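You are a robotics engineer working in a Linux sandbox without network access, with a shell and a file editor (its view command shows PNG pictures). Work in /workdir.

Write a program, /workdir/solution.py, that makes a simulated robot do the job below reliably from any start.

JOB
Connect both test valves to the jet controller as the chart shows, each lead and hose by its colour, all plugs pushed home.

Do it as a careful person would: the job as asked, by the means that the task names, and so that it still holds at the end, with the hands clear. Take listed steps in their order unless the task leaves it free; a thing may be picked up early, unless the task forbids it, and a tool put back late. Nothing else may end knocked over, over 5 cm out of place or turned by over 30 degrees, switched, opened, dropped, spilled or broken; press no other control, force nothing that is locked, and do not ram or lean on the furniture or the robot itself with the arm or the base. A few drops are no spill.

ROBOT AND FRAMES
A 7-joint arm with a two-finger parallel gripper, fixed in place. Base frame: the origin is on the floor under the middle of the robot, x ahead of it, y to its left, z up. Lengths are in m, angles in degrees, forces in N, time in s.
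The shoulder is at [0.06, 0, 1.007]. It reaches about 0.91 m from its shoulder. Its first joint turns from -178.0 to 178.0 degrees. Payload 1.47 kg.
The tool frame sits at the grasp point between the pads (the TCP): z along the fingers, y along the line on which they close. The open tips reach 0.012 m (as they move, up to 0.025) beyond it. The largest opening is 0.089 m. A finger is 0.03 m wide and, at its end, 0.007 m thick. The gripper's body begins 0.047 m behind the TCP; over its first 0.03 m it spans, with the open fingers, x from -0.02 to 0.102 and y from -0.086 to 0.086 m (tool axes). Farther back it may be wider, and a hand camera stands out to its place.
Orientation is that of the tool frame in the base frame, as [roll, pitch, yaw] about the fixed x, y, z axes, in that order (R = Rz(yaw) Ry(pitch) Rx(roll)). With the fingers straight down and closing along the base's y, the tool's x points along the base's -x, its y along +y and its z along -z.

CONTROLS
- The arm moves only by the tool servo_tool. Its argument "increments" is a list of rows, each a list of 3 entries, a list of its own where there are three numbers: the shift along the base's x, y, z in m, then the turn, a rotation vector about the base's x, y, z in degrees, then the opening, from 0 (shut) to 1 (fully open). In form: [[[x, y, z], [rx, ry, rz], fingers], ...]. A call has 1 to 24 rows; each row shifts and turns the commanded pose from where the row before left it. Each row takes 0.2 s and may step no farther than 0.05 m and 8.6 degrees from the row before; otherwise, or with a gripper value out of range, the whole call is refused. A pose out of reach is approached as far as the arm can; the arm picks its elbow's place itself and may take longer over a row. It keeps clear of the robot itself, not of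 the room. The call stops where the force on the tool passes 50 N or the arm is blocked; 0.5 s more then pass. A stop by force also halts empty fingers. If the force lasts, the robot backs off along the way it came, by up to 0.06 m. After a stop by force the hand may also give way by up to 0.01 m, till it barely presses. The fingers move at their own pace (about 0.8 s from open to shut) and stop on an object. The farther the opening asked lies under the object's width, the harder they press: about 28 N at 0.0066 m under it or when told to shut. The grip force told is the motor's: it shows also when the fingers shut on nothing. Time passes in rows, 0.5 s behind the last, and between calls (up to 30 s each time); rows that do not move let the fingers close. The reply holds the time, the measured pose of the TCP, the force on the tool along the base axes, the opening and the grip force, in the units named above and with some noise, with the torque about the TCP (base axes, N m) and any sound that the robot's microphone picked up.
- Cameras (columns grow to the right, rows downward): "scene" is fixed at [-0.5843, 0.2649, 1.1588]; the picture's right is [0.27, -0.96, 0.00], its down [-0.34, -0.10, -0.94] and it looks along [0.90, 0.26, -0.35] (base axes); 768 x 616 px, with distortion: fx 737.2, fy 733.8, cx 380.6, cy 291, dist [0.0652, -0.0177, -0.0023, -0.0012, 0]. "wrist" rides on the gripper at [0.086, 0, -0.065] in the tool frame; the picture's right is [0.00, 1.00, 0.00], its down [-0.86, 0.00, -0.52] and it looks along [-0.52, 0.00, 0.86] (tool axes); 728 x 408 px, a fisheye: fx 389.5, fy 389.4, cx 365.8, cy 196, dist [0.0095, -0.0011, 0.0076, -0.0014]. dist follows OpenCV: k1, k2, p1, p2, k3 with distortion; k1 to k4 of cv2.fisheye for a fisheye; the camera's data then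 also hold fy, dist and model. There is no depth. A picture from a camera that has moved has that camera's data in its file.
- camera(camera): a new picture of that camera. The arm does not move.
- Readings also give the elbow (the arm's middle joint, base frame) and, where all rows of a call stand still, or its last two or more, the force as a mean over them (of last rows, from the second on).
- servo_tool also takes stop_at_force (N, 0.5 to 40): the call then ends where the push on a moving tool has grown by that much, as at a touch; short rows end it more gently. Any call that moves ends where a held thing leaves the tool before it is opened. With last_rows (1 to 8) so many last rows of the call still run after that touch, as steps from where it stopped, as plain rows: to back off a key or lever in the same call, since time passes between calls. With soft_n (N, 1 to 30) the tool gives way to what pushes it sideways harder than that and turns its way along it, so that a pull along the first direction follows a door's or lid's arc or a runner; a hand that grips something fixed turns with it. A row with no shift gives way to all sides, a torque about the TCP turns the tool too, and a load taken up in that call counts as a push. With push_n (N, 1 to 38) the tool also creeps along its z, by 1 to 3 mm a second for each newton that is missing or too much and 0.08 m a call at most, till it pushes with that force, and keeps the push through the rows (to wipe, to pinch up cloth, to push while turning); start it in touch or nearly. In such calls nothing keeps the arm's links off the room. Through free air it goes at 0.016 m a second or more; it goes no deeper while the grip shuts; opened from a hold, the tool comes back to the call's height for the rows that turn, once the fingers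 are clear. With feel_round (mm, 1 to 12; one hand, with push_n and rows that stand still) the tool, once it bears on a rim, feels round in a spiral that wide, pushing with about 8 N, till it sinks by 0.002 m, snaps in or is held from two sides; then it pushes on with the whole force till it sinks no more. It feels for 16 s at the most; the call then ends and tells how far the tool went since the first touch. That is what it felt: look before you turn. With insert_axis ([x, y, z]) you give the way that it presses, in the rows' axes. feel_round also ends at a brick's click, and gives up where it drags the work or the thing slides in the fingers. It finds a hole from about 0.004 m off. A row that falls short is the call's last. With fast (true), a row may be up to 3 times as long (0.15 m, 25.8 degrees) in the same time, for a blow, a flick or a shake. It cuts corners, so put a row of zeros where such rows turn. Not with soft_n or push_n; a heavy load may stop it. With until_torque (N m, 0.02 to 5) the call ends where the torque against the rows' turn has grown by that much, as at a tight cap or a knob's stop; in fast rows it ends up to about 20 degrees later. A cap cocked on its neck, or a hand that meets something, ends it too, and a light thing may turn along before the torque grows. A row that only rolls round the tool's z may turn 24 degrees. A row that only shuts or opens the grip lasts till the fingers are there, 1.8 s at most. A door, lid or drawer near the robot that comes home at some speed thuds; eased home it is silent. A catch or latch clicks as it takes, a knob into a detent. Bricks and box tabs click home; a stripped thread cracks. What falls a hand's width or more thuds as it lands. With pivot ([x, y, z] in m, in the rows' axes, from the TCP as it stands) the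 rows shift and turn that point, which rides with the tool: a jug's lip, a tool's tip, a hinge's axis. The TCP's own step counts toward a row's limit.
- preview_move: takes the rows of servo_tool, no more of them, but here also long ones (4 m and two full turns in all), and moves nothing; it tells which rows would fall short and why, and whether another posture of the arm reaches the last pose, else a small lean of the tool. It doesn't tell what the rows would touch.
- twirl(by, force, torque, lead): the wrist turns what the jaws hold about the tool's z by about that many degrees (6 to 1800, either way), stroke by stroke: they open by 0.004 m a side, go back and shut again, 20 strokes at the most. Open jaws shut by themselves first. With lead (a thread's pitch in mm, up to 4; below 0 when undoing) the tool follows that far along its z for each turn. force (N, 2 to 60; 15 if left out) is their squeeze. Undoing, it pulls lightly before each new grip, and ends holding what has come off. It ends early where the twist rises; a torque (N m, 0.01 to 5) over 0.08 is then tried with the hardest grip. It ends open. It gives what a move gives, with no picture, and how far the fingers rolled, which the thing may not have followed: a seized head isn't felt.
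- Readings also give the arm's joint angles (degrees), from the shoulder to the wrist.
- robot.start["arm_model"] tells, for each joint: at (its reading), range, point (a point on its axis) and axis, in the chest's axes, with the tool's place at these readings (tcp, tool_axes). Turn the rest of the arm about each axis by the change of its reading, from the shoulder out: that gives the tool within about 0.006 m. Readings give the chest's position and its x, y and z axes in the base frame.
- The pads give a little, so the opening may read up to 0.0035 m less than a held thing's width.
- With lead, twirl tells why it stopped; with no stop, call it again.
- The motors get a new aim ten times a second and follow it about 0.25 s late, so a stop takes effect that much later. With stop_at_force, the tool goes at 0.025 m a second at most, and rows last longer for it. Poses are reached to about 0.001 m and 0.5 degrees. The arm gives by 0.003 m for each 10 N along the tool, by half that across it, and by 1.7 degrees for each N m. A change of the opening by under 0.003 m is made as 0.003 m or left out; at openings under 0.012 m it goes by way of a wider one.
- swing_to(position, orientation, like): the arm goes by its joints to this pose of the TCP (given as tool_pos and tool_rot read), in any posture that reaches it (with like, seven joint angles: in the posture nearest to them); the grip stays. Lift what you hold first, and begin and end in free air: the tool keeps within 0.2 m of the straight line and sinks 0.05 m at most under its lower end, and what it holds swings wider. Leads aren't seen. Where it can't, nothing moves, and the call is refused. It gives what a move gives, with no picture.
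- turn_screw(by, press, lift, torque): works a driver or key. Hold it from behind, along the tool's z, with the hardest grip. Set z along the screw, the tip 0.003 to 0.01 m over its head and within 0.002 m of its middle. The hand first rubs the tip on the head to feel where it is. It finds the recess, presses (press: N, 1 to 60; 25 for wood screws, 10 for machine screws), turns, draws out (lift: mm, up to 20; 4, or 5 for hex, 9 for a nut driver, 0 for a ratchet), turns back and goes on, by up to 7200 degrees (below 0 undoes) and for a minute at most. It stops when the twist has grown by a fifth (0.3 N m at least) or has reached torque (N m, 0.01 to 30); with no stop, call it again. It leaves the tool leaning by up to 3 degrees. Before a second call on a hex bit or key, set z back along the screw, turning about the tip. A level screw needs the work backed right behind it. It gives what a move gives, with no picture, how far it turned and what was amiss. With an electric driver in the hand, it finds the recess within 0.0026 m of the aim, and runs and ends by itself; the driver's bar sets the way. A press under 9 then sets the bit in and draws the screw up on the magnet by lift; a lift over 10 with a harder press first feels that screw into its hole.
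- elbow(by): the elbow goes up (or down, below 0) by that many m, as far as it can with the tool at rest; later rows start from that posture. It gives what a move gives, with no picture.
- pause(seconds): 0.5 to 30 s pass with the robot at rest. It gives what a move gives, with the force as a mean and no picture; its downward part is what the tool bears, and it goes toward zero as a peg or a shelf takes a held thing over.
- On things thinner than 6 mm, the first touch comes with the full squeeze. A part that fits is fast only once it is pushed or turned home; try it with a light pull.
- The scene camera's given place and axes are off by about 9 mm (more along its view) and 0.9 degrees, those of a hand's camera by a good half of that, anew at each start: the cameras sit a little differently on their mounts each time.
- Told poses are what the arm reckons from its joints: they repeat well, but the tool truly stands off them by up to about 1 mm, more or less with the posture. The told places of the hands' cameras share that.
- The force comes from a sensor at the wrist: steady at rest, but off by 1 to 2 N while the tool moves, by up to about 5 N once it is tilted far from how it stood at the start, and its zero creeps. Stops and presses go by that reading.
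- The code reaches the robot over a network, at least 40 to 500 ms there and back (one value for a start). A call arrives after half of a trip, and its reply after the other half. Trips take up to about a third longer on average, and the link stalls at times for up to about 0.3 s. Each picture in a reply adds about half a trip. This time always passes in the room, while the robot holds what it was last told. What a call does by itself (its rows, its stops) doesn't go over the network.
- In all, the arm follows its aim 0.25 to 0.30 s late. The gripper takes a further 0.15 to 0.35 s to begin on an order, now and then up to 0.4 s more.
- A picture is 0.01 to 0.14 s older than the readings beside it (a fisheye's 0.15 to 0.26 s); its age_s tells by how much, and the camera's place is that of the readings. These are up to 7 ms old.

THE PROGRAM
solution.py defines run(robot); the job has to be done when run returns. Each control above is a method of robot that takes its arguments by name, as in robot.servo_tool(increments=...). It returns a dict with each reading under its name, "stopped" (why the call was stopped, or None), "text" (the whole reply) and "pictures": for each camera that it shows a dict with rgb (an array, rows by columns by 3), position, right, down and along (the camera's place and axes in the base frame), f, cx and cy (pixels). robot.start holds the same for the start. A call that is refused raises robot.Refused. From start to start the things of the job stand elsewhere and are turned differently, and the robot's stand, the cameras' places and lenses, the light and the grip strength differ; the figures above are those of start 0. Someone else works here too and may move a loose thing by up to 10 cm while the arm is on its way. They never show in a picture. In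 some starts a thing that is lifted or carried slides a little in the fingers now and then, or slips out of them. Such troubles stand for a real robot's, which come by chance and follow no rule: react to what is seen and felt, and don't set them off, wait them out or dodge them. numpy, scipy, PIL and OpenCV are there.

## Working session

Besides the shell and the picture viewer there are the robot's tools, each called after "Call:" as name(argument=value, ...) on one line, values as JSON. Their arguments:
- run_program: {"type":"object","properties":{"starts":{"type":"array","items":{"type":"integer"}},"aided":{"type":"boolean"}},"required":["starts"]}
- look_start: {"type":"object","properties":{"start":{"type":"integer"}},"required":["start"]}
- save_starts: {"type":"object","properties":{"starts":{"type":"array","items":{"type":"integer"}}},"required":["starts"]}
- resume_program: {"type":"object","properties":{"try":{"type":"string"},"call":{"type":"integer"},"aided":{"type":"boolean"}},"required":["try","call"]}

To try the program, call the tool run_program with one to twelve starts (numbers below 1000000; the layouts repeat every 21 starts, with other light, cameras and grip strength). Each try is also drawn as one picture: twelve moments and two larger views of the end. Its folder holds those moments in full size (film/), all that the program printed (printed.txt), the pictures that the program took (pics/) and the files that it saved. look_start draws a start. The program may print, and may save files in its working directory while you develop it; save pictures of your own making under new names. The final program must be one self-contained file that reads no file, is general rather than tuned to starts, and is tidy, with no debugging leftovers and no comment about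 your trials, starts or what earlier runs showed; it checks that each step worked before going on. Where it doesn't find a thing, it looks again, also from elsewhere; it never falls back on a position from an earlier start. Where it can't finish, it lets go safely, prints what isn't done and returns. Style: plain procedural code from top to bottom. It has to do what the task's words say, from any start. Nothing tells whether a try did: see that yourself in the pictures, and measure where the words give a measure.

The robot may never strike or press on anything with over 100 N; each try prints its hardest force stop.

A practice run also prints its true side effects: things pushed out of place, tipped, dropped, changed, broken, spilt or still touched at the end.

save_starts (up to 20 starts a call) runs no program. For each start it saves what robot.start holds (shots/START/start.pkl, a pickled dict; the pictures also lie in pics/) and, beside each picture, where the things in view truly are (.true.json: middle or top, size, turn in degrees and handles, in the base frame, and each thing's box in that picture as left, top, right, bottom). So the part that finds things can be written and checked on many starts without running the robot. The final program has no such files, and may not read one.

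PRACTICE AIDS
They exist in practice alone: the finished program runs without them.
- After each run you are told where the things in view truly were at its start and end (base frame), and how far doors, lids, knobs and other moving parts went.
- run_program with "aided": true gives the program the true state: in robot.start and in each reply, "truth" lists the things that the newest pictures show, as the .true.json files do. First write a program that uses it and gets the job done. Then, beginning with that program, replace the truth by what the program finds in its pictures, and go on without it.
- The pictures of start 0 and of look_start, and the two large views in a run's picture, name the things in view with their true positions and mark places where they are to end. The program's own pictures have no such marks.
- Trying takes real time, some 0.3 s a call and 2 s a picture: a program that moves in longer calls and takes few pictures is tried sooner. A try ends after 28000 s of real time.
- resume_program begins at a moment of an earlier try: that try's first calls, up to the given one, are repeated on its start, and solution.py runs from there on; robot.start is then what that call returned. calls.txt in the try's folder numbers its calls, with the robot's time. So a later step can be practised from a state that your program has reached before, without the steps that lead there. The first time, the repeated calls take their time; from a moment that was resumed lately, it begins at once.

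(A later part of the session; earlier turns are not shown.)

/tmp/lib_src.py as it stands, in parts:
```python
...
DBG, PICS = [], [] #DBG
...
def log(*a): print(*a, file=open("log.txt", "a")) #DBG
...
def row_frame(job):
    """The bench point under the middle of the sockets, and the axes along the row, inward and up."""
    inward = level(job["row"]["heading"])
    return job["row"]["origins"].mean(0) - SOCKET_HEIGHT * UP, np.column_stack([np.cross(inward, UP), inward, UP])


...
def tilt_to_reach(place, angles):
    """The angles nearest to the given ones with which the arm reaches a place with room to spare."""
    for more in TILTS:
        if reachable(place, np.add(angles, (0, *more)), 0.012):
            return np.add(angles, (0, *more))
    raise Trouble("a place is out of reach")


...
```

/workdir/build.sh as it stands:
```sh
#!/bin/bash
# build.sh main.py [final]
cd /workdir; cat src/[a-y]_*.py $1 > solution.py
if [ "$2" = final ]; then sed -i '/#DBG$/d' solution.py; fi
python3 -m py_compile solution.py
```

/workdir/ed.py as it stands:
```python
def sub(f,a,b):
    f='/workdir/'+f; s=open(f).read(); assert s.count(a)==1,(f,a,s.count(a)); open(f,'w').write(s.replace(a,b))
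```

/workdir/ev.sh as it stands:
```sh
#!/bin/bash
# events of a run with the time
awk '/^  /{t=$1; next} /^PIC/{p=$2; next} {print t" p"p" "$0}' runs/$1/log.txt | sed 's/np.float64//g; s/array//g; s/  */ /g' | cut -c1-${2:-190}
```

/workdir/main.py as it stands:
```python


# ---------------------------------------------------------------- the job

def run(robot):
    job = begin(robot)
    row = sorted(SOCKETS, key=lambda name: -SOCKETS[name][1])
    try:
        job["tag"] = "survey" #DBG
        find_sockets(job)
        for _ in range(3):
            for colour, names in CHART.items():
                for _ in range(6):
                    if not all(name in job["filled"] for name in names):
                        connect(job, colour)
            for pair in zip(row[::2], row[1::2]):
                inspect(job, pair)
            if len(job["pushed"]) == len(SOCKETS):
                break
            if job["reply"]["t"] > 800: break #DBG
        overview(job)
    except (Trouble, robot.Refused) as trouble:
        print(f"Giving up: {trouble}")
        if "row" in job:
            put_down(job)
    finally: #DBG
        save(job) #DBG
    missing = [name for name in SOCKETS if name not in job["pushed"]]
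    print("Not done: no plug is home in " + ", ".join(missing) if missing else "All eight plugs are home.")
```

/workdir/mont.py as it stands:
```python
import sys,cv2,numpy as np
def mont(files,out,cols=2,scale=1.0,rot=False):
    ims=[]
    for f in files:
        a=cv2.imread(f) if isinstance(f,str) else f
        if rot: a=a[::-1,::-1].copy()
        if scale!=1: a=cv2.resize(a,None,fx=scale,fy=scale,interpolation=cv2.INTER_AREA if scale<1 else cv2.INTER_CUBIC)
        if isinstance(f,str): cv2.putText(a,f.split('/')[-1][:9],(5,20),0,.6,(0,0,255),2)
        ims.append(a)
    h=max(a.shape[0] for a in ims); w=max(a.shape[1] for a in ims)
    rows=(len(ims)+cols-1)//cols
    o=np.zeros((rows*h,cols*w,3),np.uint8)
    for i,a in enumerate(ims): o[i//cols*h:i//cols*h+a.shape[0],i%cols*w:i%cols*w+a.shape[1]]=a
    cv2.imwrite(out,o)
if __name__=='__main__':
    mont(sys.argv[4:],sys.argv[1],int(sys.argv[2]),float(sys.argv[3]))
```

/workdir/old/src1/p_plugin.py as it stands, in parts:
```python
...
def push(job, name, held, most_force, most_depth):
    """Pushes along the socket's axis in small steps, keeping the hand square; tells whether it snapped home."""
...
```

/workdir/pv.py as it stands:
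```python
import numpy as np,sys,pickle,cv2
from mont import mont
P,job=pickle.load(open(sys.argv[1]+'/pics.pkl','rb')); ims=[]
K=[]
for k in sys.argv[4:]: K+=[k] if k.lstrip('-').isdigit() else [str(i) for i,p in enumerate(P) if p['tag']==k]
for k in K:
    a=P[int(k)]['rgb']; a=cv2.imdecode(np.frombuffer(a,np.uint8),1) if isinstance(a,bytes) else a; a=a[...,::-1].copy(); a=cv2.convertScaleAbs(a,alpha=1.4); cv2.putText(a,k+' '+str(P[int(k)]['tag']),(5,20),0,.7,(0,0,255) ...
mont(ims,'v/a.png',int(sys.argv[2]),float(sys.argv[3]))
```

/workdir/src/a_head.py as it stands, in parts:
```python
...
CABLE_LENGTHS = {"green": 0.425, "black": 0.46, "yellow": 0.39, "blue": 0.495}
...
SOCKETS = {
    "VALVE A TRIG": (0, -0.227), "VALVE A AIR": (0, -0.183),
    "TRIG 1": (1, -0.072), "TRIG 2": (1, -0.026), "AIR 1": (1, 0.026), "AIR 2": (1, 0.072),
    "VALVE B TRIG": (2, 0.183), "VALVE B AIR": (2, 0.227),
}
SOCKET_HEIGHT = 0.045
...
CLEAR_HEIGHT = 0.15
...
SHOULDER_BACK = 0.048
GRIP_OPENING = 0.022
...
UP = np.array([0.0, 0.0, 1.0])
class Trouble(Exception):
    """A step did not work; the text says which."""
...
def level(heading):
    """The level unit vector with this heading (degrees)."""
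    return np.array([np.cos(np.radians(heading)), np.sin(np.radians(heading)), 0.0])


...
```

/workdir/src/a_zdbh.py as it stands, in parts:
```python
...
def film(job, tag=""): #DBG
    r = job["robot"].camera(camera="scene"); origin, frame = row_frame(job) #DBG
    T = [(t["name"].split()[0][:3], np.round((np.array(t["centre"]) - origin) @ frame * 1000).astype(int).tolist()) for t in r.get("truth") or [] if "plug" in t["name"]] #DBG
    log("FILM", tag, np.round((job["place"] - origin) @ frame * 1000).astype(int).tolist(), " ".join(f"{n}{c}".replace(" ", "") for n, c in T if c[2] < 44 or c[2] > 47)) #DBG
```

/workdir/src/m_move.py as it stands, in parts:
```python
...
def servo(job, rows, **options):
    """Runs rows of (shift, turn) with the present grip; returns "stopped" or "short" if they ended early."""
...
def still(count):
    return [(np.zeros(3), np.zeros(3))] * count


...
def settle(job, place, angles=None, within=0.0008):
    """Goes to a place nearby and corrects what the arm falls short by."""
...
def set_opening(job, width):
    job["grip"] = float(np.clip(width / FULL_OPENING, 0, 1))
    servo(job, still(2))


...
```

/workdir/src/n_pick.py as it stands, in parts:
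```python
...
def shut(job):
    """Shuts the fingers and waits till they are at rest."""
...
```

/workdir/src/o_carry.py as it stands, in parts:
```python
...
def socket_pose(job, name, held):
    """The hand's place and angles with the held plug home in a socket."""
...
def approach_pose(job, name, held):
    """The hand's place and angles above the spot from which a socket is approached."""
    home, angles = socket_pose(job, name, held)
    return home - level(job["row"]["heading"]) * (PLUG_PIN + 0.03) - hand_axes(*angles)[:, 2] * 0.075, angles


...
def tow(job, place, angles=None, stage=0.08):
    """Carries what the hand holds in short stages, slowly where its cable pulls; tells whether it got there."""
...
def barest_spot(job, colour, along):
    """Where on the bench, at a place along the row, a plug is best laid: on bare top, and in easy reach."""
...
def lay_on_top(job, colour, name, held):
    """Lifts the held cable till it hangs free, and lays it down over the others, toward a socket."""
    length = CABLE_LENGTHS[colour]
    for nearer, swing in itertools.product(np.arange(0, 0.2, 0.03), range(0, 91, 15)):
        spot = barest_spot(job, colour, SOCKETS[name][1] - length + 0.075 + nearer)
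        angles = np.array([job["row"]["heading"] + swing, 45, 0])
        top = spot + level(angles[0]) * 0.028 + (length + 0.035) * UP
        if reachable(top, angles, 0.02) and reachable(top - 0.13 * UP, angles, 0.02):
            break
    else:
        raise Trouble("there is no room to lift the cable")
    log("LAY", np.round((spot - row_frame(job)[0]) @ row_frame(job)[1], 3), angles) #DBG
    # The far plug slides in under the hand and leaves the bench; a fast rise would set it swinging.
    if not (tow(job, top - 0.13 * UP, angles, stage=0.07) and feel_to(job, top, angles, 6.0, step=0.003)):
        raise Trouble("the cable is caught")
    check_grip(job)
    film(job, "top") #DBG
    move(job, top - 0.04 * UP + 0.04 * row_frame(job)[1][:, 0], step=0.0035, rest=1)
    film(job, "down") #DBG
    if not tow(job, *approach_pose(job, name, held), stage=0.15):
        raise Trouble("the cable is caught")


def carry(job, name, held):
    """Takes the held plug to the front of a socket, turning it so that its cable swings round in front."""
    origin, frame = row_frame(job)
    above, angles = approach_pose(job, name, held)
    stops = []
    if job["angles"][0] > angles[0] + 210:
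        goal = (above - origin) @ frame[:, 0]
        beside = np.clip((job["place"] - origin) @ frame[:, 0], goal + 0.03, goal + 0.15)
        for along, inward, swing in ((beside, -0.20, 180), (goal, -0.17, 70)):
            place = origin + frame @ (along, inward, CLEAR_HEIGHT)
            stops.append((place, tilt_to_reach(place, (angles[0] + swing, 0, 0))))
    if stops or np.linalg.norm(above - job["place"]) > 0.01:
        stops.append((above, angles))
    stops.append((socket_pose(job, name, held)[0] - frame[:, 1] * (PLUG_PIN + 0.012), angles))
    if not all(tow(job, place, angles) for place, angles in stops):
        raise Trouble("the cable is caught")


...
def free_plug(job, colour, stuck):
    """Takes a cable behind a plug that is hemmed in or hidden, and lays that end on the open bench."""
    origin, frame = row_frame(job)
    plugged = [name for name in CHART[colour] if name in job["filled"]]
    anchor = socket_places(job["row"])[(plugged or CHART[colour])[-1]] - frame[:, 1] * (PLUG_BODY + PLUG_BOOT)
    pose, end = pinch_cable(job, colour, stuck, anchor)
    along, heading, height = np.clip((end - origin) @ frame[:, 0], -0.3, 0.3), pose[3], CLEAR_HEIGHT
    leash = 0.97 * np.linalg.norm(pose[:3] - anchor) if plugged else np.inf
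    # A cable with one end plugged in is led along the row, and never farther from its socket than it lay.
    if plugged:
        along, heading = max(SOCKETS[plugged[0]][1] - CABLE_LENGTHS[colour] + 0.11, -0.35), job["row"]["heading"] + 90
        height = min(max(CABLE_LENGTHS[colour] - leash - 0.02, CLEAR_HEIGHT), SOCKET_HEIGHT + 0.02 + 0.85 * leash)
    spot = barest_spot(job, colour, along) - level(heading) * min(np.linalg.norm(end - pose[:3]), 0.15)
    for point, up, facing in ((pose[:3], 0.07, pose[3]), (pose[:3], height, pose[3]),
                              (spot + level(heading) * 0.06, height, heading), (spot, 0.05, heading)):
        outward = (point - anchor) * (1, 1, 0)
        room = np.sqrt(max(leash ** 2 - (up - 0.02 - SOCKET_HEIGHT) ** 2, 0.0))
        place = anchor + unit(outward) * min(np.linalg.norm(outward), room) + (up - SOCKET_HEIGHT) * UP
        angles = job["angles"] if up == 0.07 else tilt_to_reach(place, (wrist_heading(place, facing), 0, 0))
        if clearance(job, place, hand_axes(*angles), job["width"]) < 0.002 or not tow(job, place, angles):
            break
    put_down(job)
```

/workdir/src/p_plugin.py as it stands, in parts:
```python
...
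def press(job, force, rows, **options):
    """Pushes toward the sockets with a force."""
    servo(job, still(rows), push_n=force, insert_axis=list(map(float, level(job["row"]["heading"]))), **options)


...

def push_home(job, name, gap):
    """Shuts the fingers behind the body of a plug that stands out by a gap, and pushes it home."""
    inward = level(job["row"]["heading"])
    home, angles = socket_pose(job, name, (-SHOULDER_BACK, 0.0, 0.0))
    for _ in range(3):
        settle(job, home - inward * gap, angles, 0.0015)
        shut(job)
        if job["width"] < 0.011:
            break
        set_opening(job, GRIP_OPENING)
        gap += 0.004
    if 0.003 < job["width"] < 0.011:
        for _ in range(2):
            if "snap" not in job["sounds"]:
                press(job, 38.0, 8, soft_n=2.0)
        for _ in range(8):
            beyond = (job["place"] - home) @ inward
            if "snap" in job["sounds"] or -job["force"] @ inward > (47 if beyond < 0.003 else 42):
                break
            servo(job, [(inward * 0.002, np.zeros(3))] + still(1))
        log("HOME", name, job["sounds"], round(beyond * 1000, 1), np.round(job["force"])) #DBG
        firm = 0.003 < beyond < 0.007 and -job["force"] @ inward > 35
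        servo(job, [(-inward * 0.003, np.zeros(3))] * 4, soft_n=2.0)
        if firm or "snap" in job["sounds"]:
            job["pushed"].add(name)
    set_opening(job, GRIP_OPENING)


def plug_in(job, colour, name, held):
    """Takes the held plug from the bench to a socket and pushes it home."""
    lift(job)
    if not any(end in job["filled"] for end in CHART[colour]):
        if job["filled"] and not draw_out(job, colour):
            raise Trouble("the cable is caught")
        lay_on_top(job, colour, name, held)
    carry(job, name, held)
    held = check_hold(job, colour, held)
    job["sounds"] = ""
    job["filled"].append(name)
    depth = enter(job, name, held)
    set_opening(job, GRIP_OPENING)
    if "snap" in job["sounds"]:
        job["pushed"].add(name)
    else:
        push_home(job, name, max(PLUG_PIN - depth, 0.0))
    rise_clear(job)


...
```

View /workdir/runs/019_start24/film.png

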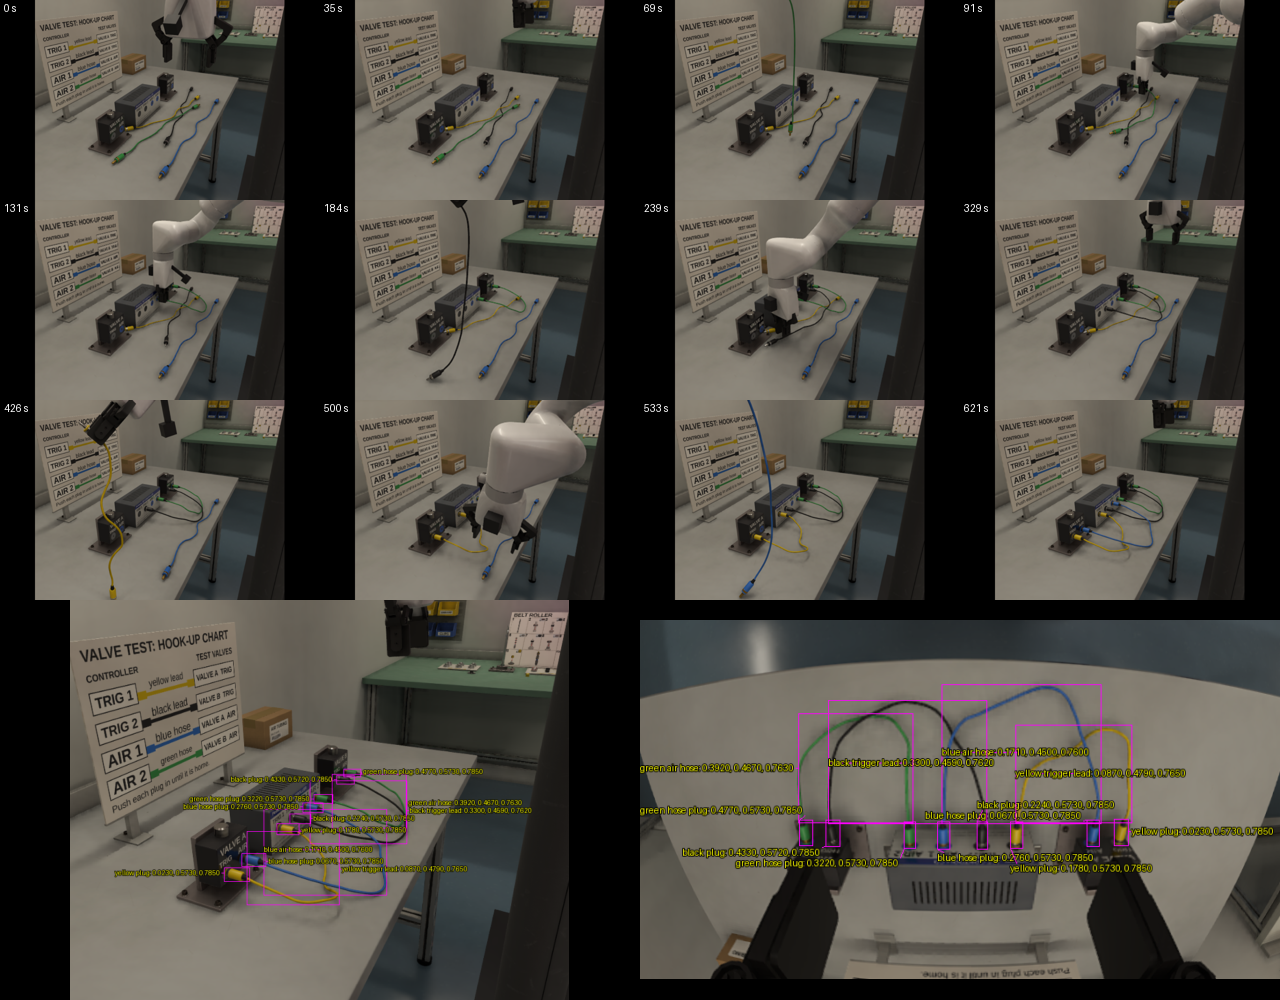

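```bash
cd /workdir; grep FILM runs/019_start24/log.txt | cut -c1-150; awk '/^  /{ if ($1>=118 && $1<=141) print}' runs/019_start22/log.txt | cut -c1-150,190-330 | sed 's/, / /g'; python3 pv.py runs/019_start24 3 0.75 $(./ev.sh 019_start24 | awk '$1>296 && $1<372 && /FOUND|PINCH|plan/{print substr($2,2)}' | uniq); ./ev.sh 019_start24 150 | awk '$1>296 && $1<372'
```

```text
FILM top [-123, -72, 461] blu[-263,-182,7] blu[232,-205,7] bla[-135,-131,7] bla[320,-61,7] gre[-123,-51,452] gre[-131,-81,38] yel[-121,16,7] yel[234,-
FILM down [-84, -72, 420] blu[-263,-182,7] blu[232,-205,7] bla[-135,-132,7] bla[320,-62,7] gre[-84,-51,411] gre[-91,-125,21] yel[-121,16,7] yel[234,-1
FILM top [-210, -103, 497] blu[-262,-189,7] blu[232,-205,7] bla[-215,-84,490] bla[-204,-138,39] yel[-132,4,8] yel[230,-125,7]
FILM down [-168, -103, 454] blu[-262,-189,7] blu[232,-205,7] bla[-173,-84,448] bla[-188,-100,20] yel[-132,4,8] yel[230,-125,7]
FILM top [-406, -111, 427] blu[-262,-189,7] blu[231,-205,7] yel[-404,-121,41] yel[-420,-97,420]
FILM down [-367, -110, 385] blu[-262,-189,7] blu[231,-205,7] yel[-397,-119,26] yel[-380,-96,378]
FILM top [-414, -110, 532] blu[-428,-95,526] blu[-412,-73,38]
FILM down [-373, -110, 489] blu[-387,-96,483] blu[-382,-91,19]
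   118.7 [0.322 0.5439 0.8042] [179.8 0.1 -90.0] [-0.2 0.1 0.0] [-0.01 -0.02 -0.01] 0.0136 28.2 [56.7 36.7 9.1 93.6 -6.7 50.2 158.3]  {}
   120.2 [0.3222 0.551 0.8041] [179.9 -0.4 -90.0] [-0.4 -0.2 0.0] [0.0 -0.04 0.0] 0.0136 28.0 [57.5 38.1 8.8 91.1 -7.0 51.7 158.9] stoppged by as much as was asked; the commanded pos {'stopped in row 4': "the force on the tool changed by as much as was asked; the commanded pos
   121.8 [0.3224 0.5557 0.8016] [179.7 -1.5 -90.1] [-2.2 -13.2 1.7] [-0.22 -0.02 0.06] 0.0136 28.1 [58.2 39.9 8.5 88.2 -7.2 53.8 159.2] 
   123.5 [0.3222 0.5566 0.802] [179.7 -2.0 -90.1] [-2.1 -17.8 2.1] [-0.33 0.0 0.06] 0.0136 27.7 [58.5 40.4 8.3 87.2 -7.3 54.8 159.4]  {'
   125.3 [0.3222 0.5566 0.8021] [179.7 -2.1 -90.1] [-0.1 0.1 0.0] [-0.01 -0.03 0.0] 0.0223 0.0 [58.5 40.4 8.3 87.2 -7.3 54.9 159.4]  {'m
   126.4 [0.3196 0.5408 0.7894] [-179.6 1.7 -90.1] [-0.4 -0.2 0.2] [0.03 -0.05 -0.02] 0.0223 0.1 [56.8 36.3 8.7 97.4 -6.7 45.0 158.6]  {
   127.2 [0.3226 0.5301 0.7855] [179.7 0.0 -89.7] [-0.2 0.0 0.0] [0.01 -0.03 0.0] 0.0223 0.1 [56.2 36.4 8.6 97.5 -6.6 46.7 157.4]  {}
   128.9 [0.3228 0.53 0.7854] [179.7 -0.1 -89.8] [0.1 0.1 0.2] [-0.01 -0.06 -0.02] 0.0071 27.6 [56.3 36.5 8.6 97.4 -6.6 46.8 157.5]  {'m
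   131.1 [0.3236 0.5323 0.7842] [179.3 -2.1 -90.4] [-3.0 -38.6 4.1] [-0.05 0.01 0.07] 0.0077 27.6 [57.3 38.4 7.8 93.9 -6.7 50.5 158.4]  
   133.4 [0.3235 0.5325 0.7844] [179.3 -2.4 -90.6] [-0.9 -37.2 0.8] [-0.09 -0.03 0.05] 0.0077 28.0 [57.5 38.5 7.7 93.6 -6.7 50.9 158.6] 
   134.5 [0.3235 0.5326 0.7845] [179.3 -2.5 -90.6] [-2.3 -42.2 3.2] [-0.07 -0.01 0.07] 0.0077 28.5 [57.5 38.6 7.7 93.3 -6.7 51.1 158.6] 
   135.5 [0.3235 0.5327 0.7845] [179.3 -2.5 -90.6] [-2.5 -44.3 4.1] [-0.05 -0.01 0.08] 0.0077 27.9 [57.6 38.7 7.7 93.2 -6.7 51.2 158.6] 
   136.5 [0.3235 0.5328 0.7845] [179.2 -2.7 -90.6] [-3.0 -47.4 7.3] [-0.01 -0.01 0.09] 0.0077 28.2 [57.6 38.8 7.6 93.0 -6.7 51.5 158.6] 
   138.0 [0.3215 0.54 0.7887] [-180.0 -2.8 -90.6] [3.9 -10.2 -6.7] [-0.17 -0.04 -0.09] 0.0077 28.0 [58.6 39.0 7.3 91.7 -7.3 52.3 159.6] 
   140.0 [0.3217 0.54 0.7886] [-180.0 -2.7 -90.5] [-0.1 0.0 -0.2] [0.0 -0.01 0.0] 0.0223 0.0 [58.6 39.0 7.3 91.8 -7.3 52.1 159.6]  {'mea
297.9 p28 CONNECT yellow TRIG 1
300.4 p29 FOUND yellow [(0.7, [0.243, -0.126, 0.007], 350), (0.65, [-0.14, 0.013, 0.007], 138)]
305.9 p31 measured yellow 0.85 [0.1095, 0.5954, 0.7496, 138.75, 0.0] ('err(al,ac,z)', [-1.4, 0.8, 1.6], 'yaw', -1.2, 'tilt', 92, 0.0)
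305.9 p31 plan None
317.3 p33 measured yellow 0.86 [0.4907, 0.4575, 0.7466, 348.25, 2.5] ('err(al,ac,z)', [-1.0, -0.3, -1.0], 'yaw', -0.8, 'tilt', 90, 2.5)
317.3 p33 plan (([0.47020092, 0.46173832, 0.76417621]), ([348.25, 0. , 0. ]), 0.022)
322.2 p33 grasp [348. 0. 0.] depth -8.9
336.9 p35 PINCH yellow (([ 0.008, -0.078, 0.004]), ([156., 0., 0.]))
359.0 p35 CONNECT yellow TRIG 1
364.9 p36 SWING [-16.0, -14.1, 71.9, 97.7, 10.3, 91.3, 144.7] [61.2, -3.2, 4.0, 97.8, -1.8, 90.4, 155.6]
364.9 p36 FOUND yellow [(0.8, [0.127, -0.098, 0.007], 75), (0.72, [0.027, -0.062, 0.007], 42)]
369.7 p38 measured yellow 0.98 [0.375, 0.4865, 0.7456, 76.5, -2.25] ('err(al,ac,z)', [-0.4, 0.7, -0.9], 'yaw', 0.5, 'tilt', 90, -2.2)
369.7 p38 plan (([0.37010564, 0.46604769, 0.76417621]), ([76.5, 0. , 0. ]), 0.022)
```

View /workdir/v/a.png

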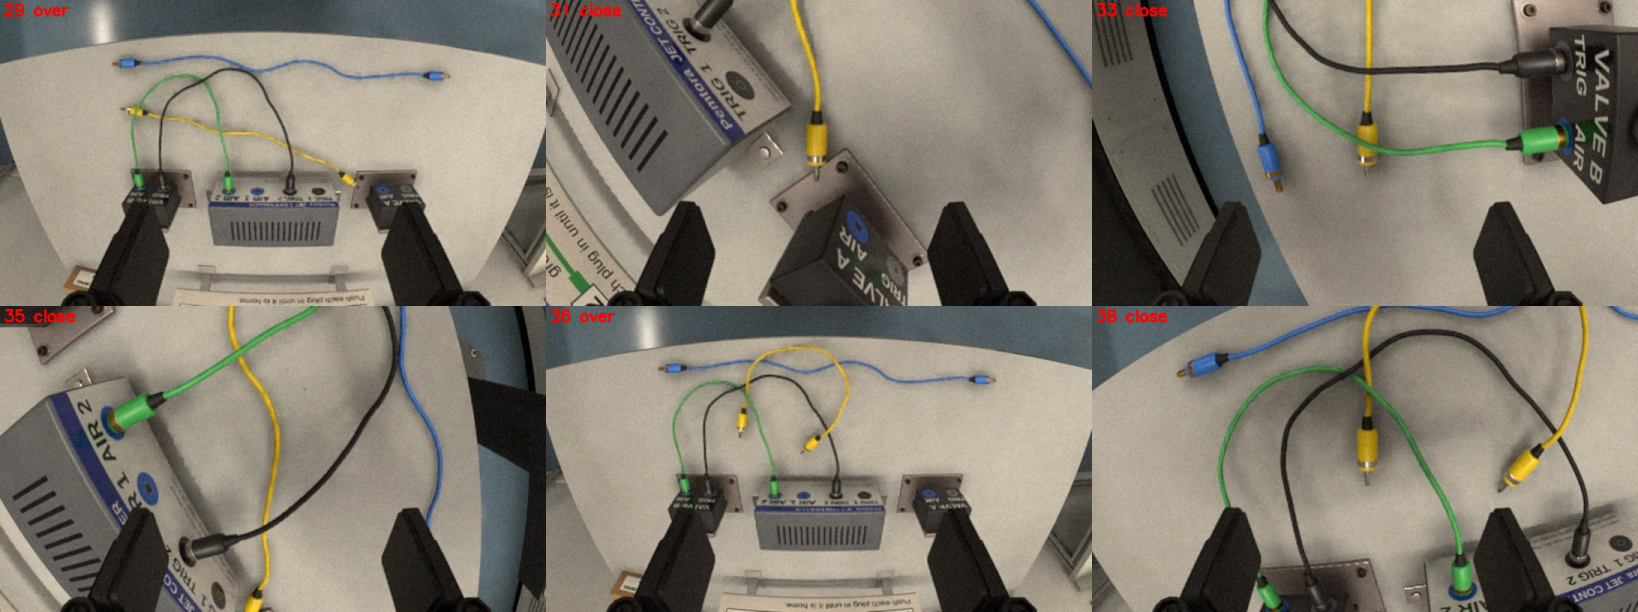

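```bash
cd /workdir; cat > /tmp/e3.py <<'EOF'
import sys; sys.path.insert(0,'/workdir')
from ed import sub
s=open('src/o_carry.py').read()
a=s.index('    film(job, "down") #DBG'); b=s.index('def carry(')
s=s[:a]+'''    film(job, "down") #DBG
    # Coming down on an arc keeps the cable nearly taut, so that it does not push the far plug about.
    top, (above, last) = job["place"], approach_pose(job, name, held)
    for part in (1 / 3, 2 / 3, 1):
        across, down = np.sin(part * np.pi / 2), 1 - np.cos(part * np.pi / 2)
        place, turned = top + (above - top) * (across, across, down), angles + (last - angles) * part
        if not tow(job, place, turned if part == 1 else tilt_to_reach(place, turned), stage=0.25):
            raise Trouble("the cable is caught")


'''+s[b:]
a=s.index('    along, heading, height = np.clip((end'); b=s.index('        outward = (point - anchor)')
s=s[:a]+'''    along, leash, tail = -0.28, np.inf, np.linalg.norm(end - pose[:3])
    # A cable with one end plugged in is never led farther from its socket than it lay.
    if plugged:
        along = max(SOCKETS[plugged[0]][1] - CABLE_LENGTHS[colour] + 0.11, -0.35)
        leash = 0.97 * np.linalg.norm(pose[:3] - anchor)
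        tail = max(tail, CABLE_LENGTHS[colour] - leash - 0.08)
    height = min(max(tail + 0.04, CLEAR_HEIGHT), SOCKET_HEIGHT + 0.02 + 0.85 * leash, 0.3)
    spot, heading = barest_spot(job, colour, along), job["row"]["heading"] + 90
    for point, up, facing in ((pose[:3], 0.07, pose[3]), (pose[:3], height, pose[3]),
                              (spot, height, heading), (spot + 0.9 * tail * frame[:, 0], 0.05, heading)):
'''+s[b:]
open('src/o_carry.py','w').write(s)
s=open('src/p_plugin.py').read()
a=s.index('def push_home('); b=s.index('def plug_in(')
s=s[:a]+'''def bear_on(job, home):
    """Pushes the plug in front of the shut fingers harder and harder; tells whether it is home."""
    inward = level(job["row"]["heading"])
    for _ in range(2):
        if "snap" not in job["sounds"]:
            press(job, 38.0, 8, soft_n=2.0)
    for _ in range(5):
        if "snap" not in job["sounds"] and -job["force"] @ inward < 44:
            servo(job, [(inward * 0.002, np.zeros(3))] + still(1))
    beyond = (job["place"] - home) @ inward
    log("HOME", job["sounds"], round(beyond * 1000, 1), np.round(job["force"])) #DBG
    return "snap" in job["sounds"] or (0.003 < beyond < 0.007 and -job["force"] @ inward > 35)


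def push_home(job, name, gap):
    """Shuts the fingers behind the body of a plug that stands out by a gap, and pushes it home."""
    along, inward, _ = row_frame(job)[1].T
    home, angles = socket_pose(job, name, (-SHOULDER_BACK, 0.0, 0.0))
    for _ in range(3):
        settle(job, home - inward * gap, angles, 0.0015)
        shut(job)
        if job["width"] < 0.011:
            break
        set_opening(job, GRIP_OPENING)
        gap += 0.004
    if 0.003 < job["width"] < 0.011:
        done = bear_on(job, home)
        # A plug that is cocked in its socket comes free when its tail is rocked under the push.
        for way in (UP, along):
            if not done and -job["force"] @ inward > 30:
                rocking = [-0.004 * inward] + [way * step for step in [0.001] * 4 + [-0.001] * 6 + [0.001] * 2]
                servo(job, [(shift, np.zeros(3)) for shift in rocking])
                done = bear_on(job, home)
        servo(job, [(-inward * 0.003, np.zeros(3))] * 4, soft_n=2.0)
        if done or "snap" in job["sounds"]:
            job["pushed"].add(name)
    set_opening(job, GRIP_OPENING)


'''+s[b:]
open('src/p_plugin.py','w').write(s)
EOF
python3 /tmp/e3.py; sed -n '/^def free_plug/,$p' src/o_carry.py; ./build.sh main.py; python3 mock.py 0 6 7 9 10 12 15 2>&1 | cut -c1-200
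```

```text
def free_plug(job, colour, stuck):
    """Takes a cable behind a plug that is hemmed in or hidden, and lays that end on the open bench."""
    origin, frame = row_frame(job)
    plugged = [name for name in CHART[colour] if name in job["filled"]]
    anchor = socket_places(job["row"])[(plugged or CHART[colour])[-1]] - frame[:, 1] * (PLUG_BODY + PLUG_BOOT)
    pose, end = pinch_cable(job, colour, stuck, anchor)
    along, leash, tail = -0.28, np.inf, np.linalg.norm(end - pose[:3])
    # A cable with one end plugged in is never led farther from its socket than it lay.
    if plugged:
        along = max(SOCKETS[plugged[0]][1] - CABLE_LENGTHS[colour] + 0.11, -0.35)
        leash = 0.97 * np.linalg.norm(pose[:3] - anchor)
        tail = max(tail, CABLE_LENGTHS[colour] - leash - 0.08)
    height = min(max(tail + 0.04, CLEAR_HEIGHT), SOCKET_HEIGHT + 0.02 + 0.85 * leash, 0.3)
    spot, heading = barest_spot(job, colour, along), job["row"]["heading"] + 90
    for point, up, facing in ((pose[:3], 0.07, pose[3]), (pose[:3], height, pose[3]),
                              (spot, height, heading), (spot + 0.9 * tail * frame[:, 0], 0.05, heading)):
        outward = (point - anchor) * (1, 1, 0)
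        room = np.sqrt(max(leash ** 2 - (up - 0.02 - SOCKET_HEIGHT) ** 2, 0.0))
        place = anchor + unit(outward) * min(np.linalg.norm(outward), room) + (up - SOCKET_HEIGHT) * UP
        angles = job["angles"] if up == 0.07 else tilt_to_reach(place, (wrist_heading(place, facing), 0, 0))
        if clearance(job, place, hand_axes(*angles), job["width"]) < 0.002 or not tow(job, place, angles):
            break
    put_down(job)
All eight plugs are home.
0 time 467 pics 44 clear (np.float64(0.0024), 256) bad 0 []
    [([181.0, 0.0, 18.0], np.float64(4.1))] 0
All eight plugs are home.
6 time 466 pics 44 clear (np.float64(0.004), 82) bad 0 []
    [([181.0, 0.0, 15.0], np.float64(4.9))] 0
All eight plugs are home.
7 time 465 pics 44 clear (np.float64(0.004), 334) bad 4 [(305, [0.09, 0.57, 0.87], [90.0, -0.0, -6.0]), (305, [0.09, 0.57, 0.89], [90.0, -0.0, -6.0]), (449, [-0.01, 0.57, 0.87], [90.0, -0.0, -15.0]), 
    [([182.0, 0.0, 15.0], np.float64(4.9))] 0
All eight plugs are home.
9 time 462 pics 44 clear (np.float64(0.004), 331) bad 4 [(302, [0.09, 0.57, 0.87], [90.0, -0.0, -6.0]), (302, [0.09, 0.57, 0.89], [90.0, -0.0, -6.0]), (446, [-0.01, 0.57, 0.87], [90.0, -0.0, -15.0]), 
    [([179.0, 6.0, 9.0], np.float64(4.8))] 0
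All eight plugs are home.
10 time 471 pics 44 clear (np.float64(0.0044), 260) bad 0 []
    [([177.0, -6.0, 0.0], np.float64(7.3)), ([183.0, 0.0, -9.0], np.float64(6.2))] 0
All eight plugs are home.
12 time 458 pics 44 clear (np.float64(0.0035), 252) bad 0 []
    [([186.0, 0.0, -3.0], np.float64(8.1)), ([175.0, 0.0, 18.0], np.float64(4.1)), ([180.0, 0.0, -3.0], np.float64(8.1)), ([176.0, 6.0, -6.0], np.float64(5.7)), ([180.0, 0.0, -3.0], np.float64(8.1))] 
All eight plugs are home.
15 time 460 pics 44 clear (np.float64(0.0041), 330) bad 0 []
    [([184.0, 0.0, 6.0], np.float64(7.1)), ([180.0, 0.0, -3.0], np.float64(8.1)), ([181.0, 0.0, -12.0], np.float64(5.7)), ([180.0, 0.0, -3.0], np.float64(8.1))] 0
```

Call:
run_program(starts=[21,23,25,26,27,30,31,32], aided=true)

```text
start 21: the program ran to its end; ended at 580 s after 306 calls; force stops 0; side effects: none; picture: runs/020_start21/film.png
truly, at the start (base frame, m): blue air hose middle [0.123, 0.517, 0.743]; blue hose plug middle [-0.125, 0.514, 0.747], turned 90.0 degrees; blue hose plug middle [0.371, 0.534, 0.747], turned 97.0 degrees; black trigger lead middle [0.239, 0.401, 0.743]; black plug middle [0.011, 0.377, 0.747], turned 96.0 degrees; black plug middle [0.469, 0.422, 0.747], turned 96.0 degrees; green air hose middle [0.323, 0.494, 0.743]; green hose plug middle [0.111, 0.493, 0.747], turned 88.0 degrees; green hose plug middle [0.536, 0.496, 0.747], turned -90.0 degrees; yellow trigger lead middle [0.261, 0.548, 0.743]; yellow plug middle [0.067, 0.544, 0.747], turned 91.0 degrees; yellow plug middle [0.455, 0.547, 0.747], turned 91.0 degrees
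truly, at the end (base frame, m): blue air hose middle [0.176, 0.451, 0.762]; blue hose plug middle [0.276, 0.573, 0.785], turned 4.0 degrees; blue hose plug middle [0.067, 0.573, 0.785], turned 174.0 degrees; black trigger lead middle [0.331, 0.461, 0.761]; black plug middle [0.433, 0.573, 0.785], turned 7.0 degrees; black plug middle [0.224, 0.573, 0.785], turned -179.0 degrees; green air hose middle [0.399, 0.466, 0.762]; green hose plug middle [0.477, 0.573, 0.785], turned 7.0 degrees; green hose plug middle [0.322, 0.573, 0.785], turned 178.0 degrees; yellow trigger lead middle [0.098, 0.476, 0.763]; yellow plug middle [0.178, 0.573, 0.785], turned 179.0 degrees; yellow plug middle [0.023, 0.573, 0.785], turned -178.0 degrees
All eight plugs are home.

start 23: the program ran to its end; ended at 687 s after 378 calls; force stops 1, the hardest at 52 N; side effects: none; picture: runs/020_start23/film.png
truly, at the start (base frame, m): blue air hose middle [0.316, 0.492, 0.744]; blue hose plug middle [0.072, 0.456, 0.747], turned 94.0 degrees; blue hose plug middle [0.561, 0.527, 0.747], turned -82.0 degrees; black trigger lead middle [0.289, 0.479, 0.743]; black plug middle [0.061, 0.493, 0.747], turned 89.0 degrees; black plug middle [0.517, 0.482, 0.747], turned 93.0 degrees; green air hose middle [0.153, 0.52, 0.743]; green hose plug middle [-0.059, 0.518, 0.747], turned 90.0 degrees; green hose plug middle [0.365, 0.52, 0.747], turned 90.0 degrees; yellow trigger lead middle [0.323, 0.57, 0.743]; yellow plug middle [0.129, 0.574, 0.747], turned 88.0 degrees; yellow plug middle [0.517, 0.562, 0.747], turned 89.0 degrees
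truly, at the end (base frame, m): blue air hose middle [0.172, 0.5, 0.765]; blue hose plug middle [0.276, 0.623, 0.785], turned -40.0 degrees; blue hose plug middle [0.067, 0.623, 0.785], turned -4.0 degrees; black trigger lead middle [0.312, 0.553, 0.767]; black plug middle [0.433, 0.623, 0.785], turned 7.0 degrees; black plug middle [0.224, 0.623, 0.785], turned -179.0 degrees; green air hose middle [0.399, 0.516, 0.762]; green hose plug middle [0.477, 0.623, 0.785], turned 1.0 degrees; green hose plug middle [0.322, 0.623, 0.785], turned -175.0 degrees; yellow trigger lead middle [0.099, 0.526, 0.763]; yellow plug middle [0.178, 0.623, 0.785], turned 33.0 degrees; yellow plug middle [0.023, 0.623, 0.785], turned -172.0 degrees
All eight plugs are home.

start 25: the program ran to its end; ended at 681 s after 384 calls; force stops 0; side effects: none; picture: runs/020_start25/film.png
truly, at the start (base frame, m): blue air hose middle [0.302, 0.363, 0.743]; blue hose plug middle [0.055, 0.337, 0.747], turned 96.0 degrees; blue hose plug middle [0.549, 0.387, 0.747], turned 96.0 degrees; black trigger lead middle [0.177, 0.422, 0.743]; black plug middle [-0.051, 0.446, 0.747], turned 83.0 degrees; black plug middle [0.406, 0.394, 0.747], turned 84.0 degrees; green air hose middle [0.232, 0.447, 0.743]; green hose plug middle [0.02, 0.448, 0.747], turned -94.0 degrees; green hose plug middle [0.444, 0.443, 0.747], turned 90.0 degrees; yellow trigger lead middle [0.333, 0.477, 0.743]; yellow plug middle [0.14, 0.47, 0.747], turned 87.0 degrees; yellow plug middle [0.527, 0.49, 0.747], turned 95.0 degrees
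truly, at the end (base frame, m): blue air hose middle [0.174, 0.401, 0.76]; blue hose plug middle [0.276, 0.523, 0.785], turned 7.0 degrees; blue hose plug middle [0.068, 0.523, 0.785], turned -180.0 degrees; black trigger lead middle [0.341, 0.421, 0.766]; black plug middle [0.224, 0.523, 0.785], turned 0.0 degrees; black plug middle [0.433, 0.523, 0.785], turned 180.0 degrees; green air hose middle [0.399, 0.416, 0.762]; green hose plug middle [0.477, 0.523, 0.785], turned 174.0 degrees; green hose plug middle [0.322, 0.523, 0.785], turned 180.0 degrees; yellow trigger lead middle [0.098, 0.426, 0.762]; yellow plug middle [0.178, 0.523, 0.785], turned 169.0 degrees; yellow plug middle [0.023, 0.523, 0.785], turned -179.0 degrees
blue to VALVE A AIR: the plug did not go into VALVE A AIR
All eight plugs are home.

start 26: the program ran to its end; ended at 624 s after 364 calls; force stops 0; side effects: none; picture: runs/020_start26/film.png
truly, at the start (base frame, m): blue air hose middle [0.414, 0.385, 0.743]; blue hose plug middle [0.168, 0.356, 0.747], turned -75.0 degrees; blue hose plug middle [0.661, 0.412, 0.747], turned 97.0 degrees; black trigger lead middle [0.289, 0.351, 0.743]; black plug middle [0.06, 0.375, 0.747], turned 84.0 degrees; black plug middle [0.517, 0.324, 0.747], turned 84.0 degrees; green air hose middle [0.372, 0.449, 0.743]; green hose plug middle [0.16, 0.446, 0.747], turned 91.0 degrees; green hose plug middle [0.584, 0.449, 0.747], turned -90.0 degrees; yellow trigger lead middle [0.336, 0.492, 0.743]; yellow plug middle [0.142, 0.492, 0.747], turned 89.0 degrees; yellow plug middle [0.53, 0.487, 0.747], turned 90.0 degrees
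truly, at the end (base frame, m): blue air hose middle [0.217, 0.4, 0.764]; blue hose plug middle [0.326, 0.523, 0.785], turned -173.0 degrees; blue hose plug middle [0.117, 0.523, 0.785], turned 103.0 degrees; black trigger lead middle [0.383, 0.411, 0.763]; black plug middle [0.483, 0.523, 0.785], turned 7.0 degrees; black plug middle [0.274, 0.522, 0.785], turned -179.0 degrees; green air hose middle [0.445, 0.416, 0.762]; green hose plug middle [0.527, 0.523, 0.785], turned 118.0 degrees; green hose plug middle [0.372, 0.523, 0.785], turned -177.0 degrees; yellow trigger lead middle [0.148, 0.427, 0.761]; yellow plug middle [0.228, 0.523, 0.785], turned 169.0 degrees; yellow plug middle [0.073, 0.523, 0.785], turned 178.0 degrees
All eight plugs are home.

start 27: the program ran to its end; ended at 539 s after 303 calls; force stops 1, the hardest at 50 N; side effects: none; picture: runs/020_start27/film.png
truly, at the start (base frame, m): blue air hose middle [0.275, 0.386, 0.743]; blue hose plug middle [0.027, 0.392, 0.747], turned 89.0 degrees; blue hose plug middle [0.523, 0.378, 0.747], turned 88.0 degrees; black trigger lead middle [0.233, 0.464, 0.743]; black plug middle [0.004, 0.479, 0.747], turned 86.0 degrees; black plug middle [0.463, 0.447, 0.747], turned 86.0 degrees; green air hose middle [0.344, 0.484, 0.743]; green hose plug middle [0.132, 0.492, 0.747], turned 88.0 degrees; green hose plug middle [0.556, 0.474, 0.747], turned -93.0 degrees; yellow trigger lead middle [0.312, 0.539, 0.743]; yellow plug middle [0.118, 0.535, 0.747], turned 91.0 degrees; yellow plug middle [0.506, 0.54, 0.747], turned 92.0 degrees
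truly, at the end (base frame, m): blue air hose middle [0.275, 0.45, 0.762]; blue hose plug middle [0.376, 0.573, 0.785], turned -3.0 degrees; blue hose plug middle [0.167, 0.573, 0.785], turned -180.0 degrees; black trigger lead middle [0.431, 0.461, 0.762]; black plug middle [0.533, 0.572, 0.785], turned 1.0 degrees; black plug middle [0.324, 0.573, 0.785], turned -179.0 degrees; green air hose middle [0.501, 0.466, 0.762]; green hose plug middle [0.577, 0.573, 0.785], turned 1.0 degrees; green hose plug middle [0.422, 0.573, 0.785], turned 178.0 degrees; yellow trigger lead middle [0.199, 0.476, 0.762]; yellow plug middle [0.278, 0.573, 0.785], turned 173.0 degrees; yellow plug middle [0.123, 0.573, 0.785], turned 179.0 degrees
All eight plugs are home.

start 30: the program ran to its end; ended at 926 s after 540 calls; force stops 0; side effects: none; picture: runs/020_start30/film.png
truly, at the start (base frame, m): blue air hose middle [0.076, 0.493, 0.743]; blue hose plug middle [-0.165, 0.544, 0.747], turned 72.0 degrees; blue hose plug middle [0.313, 0.435, 0.747], turned -96.0 degrees; black trigger lead middle [0.141, 0.461, 0.744]; black plug middle [-0.083, 0.461, 0.747], turned 71.0 degrees; black plug middle [0.367, 0.468, 0.747], turned -99.0 degrees; green air hose middle [0.137, 0.533, 0.743]; green hose plug middle [-0.074, 0.547, 0.747], turned 81.0 degrees; green hose plug middle [0.349, 0.526, 0.747], turned -93.0 degrees; yellow trigger lead middle [0.178, 0.587, 0.743]; yellow plug middle [-0.015, 0.59, 0.747], turned 89.0 degrees; yellow plug middle [0.373, 0.581, 0.747], turned 90.0 degrees
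truly, at the end (base frame, m): blue air hose middle [0.073, 0.5, 0.761]; blue hose plug middle [0.176, 0.622, 0.785], turned -175.0 degrees; blue hose plug middle [-0.033, 0.623, 0.785], turned 4.0 degrees; black trigger lead middle [0.231, 0.51, 0.762]; black plug middle [0.333, 0.623, 0.785], turned 19.0 degrees; black plug middle [0.124, 0.623, 0.785], turned -180.0 degrees; green air hose middle [0.268, 0.501, 0.755]; green hose plug middle [0.377, 0.623, 0.785], turned 21.0 degrees; green hose plug middle [0.129, 0.568, 0.747], turned -171.0 degrees; yellow trigger lead middle [-0.001, 0.527, 0.761]; yellow plug middle [0.078, 0.623, 0.785], turned 174.0 degrees; yellow plug middle [-0.077, 0.623, 0.785], turned 179.0 degrees
green to AIR 2: it slipped out of the fingers
green to AIR 2: the plug did not go into AIR 2
green to AIR 2: the plug did not go into AIR 2
green to AIR 2: the plug did not go into AIR 2
green to AIR 2: the plug did not go into AIR 2
Not done: no plug is home in AIR 2

start 31: the program ran to its end; ended at 575 s after 309 calls; force stops 0; side effects: none; picture: runs/020_start31/film.png
truly, at the start (base frame, m): blue air hose middle [0.261, 0.349, 0.743]; blue hose plug middle [0.014, 0.334, 0.747], turned 93.0 degrees; blue hose plug middle [0.509, 0.361, 0.747], turned 93.0 degrees; black trigger lead middle [0.466, 0.416, 0.743]; black plug middle [0.239, 0.378, 0.747], turned 99.0 degrees; black plug middle [0.693, 0.451, 0.747], turned 100.0 degrees; green air hose middle [0.291, 0.455, 0.743]; green hose plug middle [0.079, 0.46, 0.747], turned 85.0 degrees; green hose plug middle [0.503, 0.46, 0.747], turned -85.0 degrees; yellow trigger lead middle [0.415, 0.489, 0.743]; yellow plug middle [0.222, 0.498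, 0.747], turned 87.0 degrees; yellow plug middle [0.609, 0.476, 0.747], turned 88.0 degrees
truly, at the end (base frame, m): blue air hose middle [0.276, 0.4, 0.761]; blue hose plug middle [0.376, 0.523, 0.785], turned 26.0 degrees; blue hose plug middle [0.167, 0.523, 0.785], turned 178.0 degrees; black trigger lead middle [0.421, 0.411, 0.761]; black plug middle [0.533, 0.523, 0.785], turned 11.0 degrees; black plug middle [0.324, 0.523, 0.785], turned -179.0 degrees; green air hose middle [0.493, 0.417, 0.766]; green hose plug middle [0.577, 0.523, 0.785], turned -1.0 degrees; green hose plug middle [0.422, 0.523, 0.785], turned -23.0 degrees; yellow trigger lead middle [0.2, 0.427, 0.762]; yellow plug middle [0.123, 0.523, 0.785], turned -177.0 degrees; yellow plug middle [0.278, 0.523, 0.785], turned 180.0 degrees
All eight plugs are home.

start 32: the program ran to its end; ended at 552 s after 317 calls; force stops 0; side effects: none; picture: runs/020_start32/film.png
truly, at the start (base frame, m): blue air hose middle [0.155, 0.401, 0.743]; blue hose plug middle [-0.087, 0.454, 0.747], turned 78.0 degrees; blue hose plug middle [0.397, 0.345, 0.747], turned 77.0 degrees; black trigger lead middle [0.28, 0.408, 0.743]; black plug middle [0.051, 0.411, 0.747], turned -89.0 degrees; black plug middle [0.51, 0.406, 0.747], turned 89.0 degrees; green air hose middle [0.269, 0.442, 0.743]; green hose plug middle [0.057, 0.443, 0.747], turned 89.0 degrees; green hose plug middle [0.481, 0.438, 0.747], turned -92.0 degrees; yellow trigger lead middle [0.198, 0.49, 0.743]; yellow plug middle [0.004, 0.488, 0.747], turned 90.0 degrees; yellow plug middle [0.392, 0.488, 0.747], turned 91.0 degrees
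truly, at the end (base frame, m): blue air hose middle [0.175, 0.401, 0.766]; blue hose plug middle [0.276, 0.523, 0.785], turned 180.0 degrees; blue hose plug middle [0.067, 0.523, 0.785], turned -179.0 degrees; black trigger lead middle [0.331, 0.411, 0.761]; black plug middle [0.224, 0.523, 0.785], turned 0.0 degrees; black plug middle [0.433, 0.523, 0.785], turned -172.0 degrees; green air hose middle [0.396, 0.415, 0.762]; green hose plug middle [0.477, 0.523, 0.785], turned 4.0 degrees; green hose plug middle [0.322, 0.523, 0.785], turned -179.0 degrees; yellow trigger lead middle [0.098, 0.426, 0.762]; yellow plug middle [0.178, 0.523, 0.785], turned 179.0 degrees; yellow plug middle [0.023, 0.523, 0.785], turned -180.0 degrees
All eight plugs are home.
```

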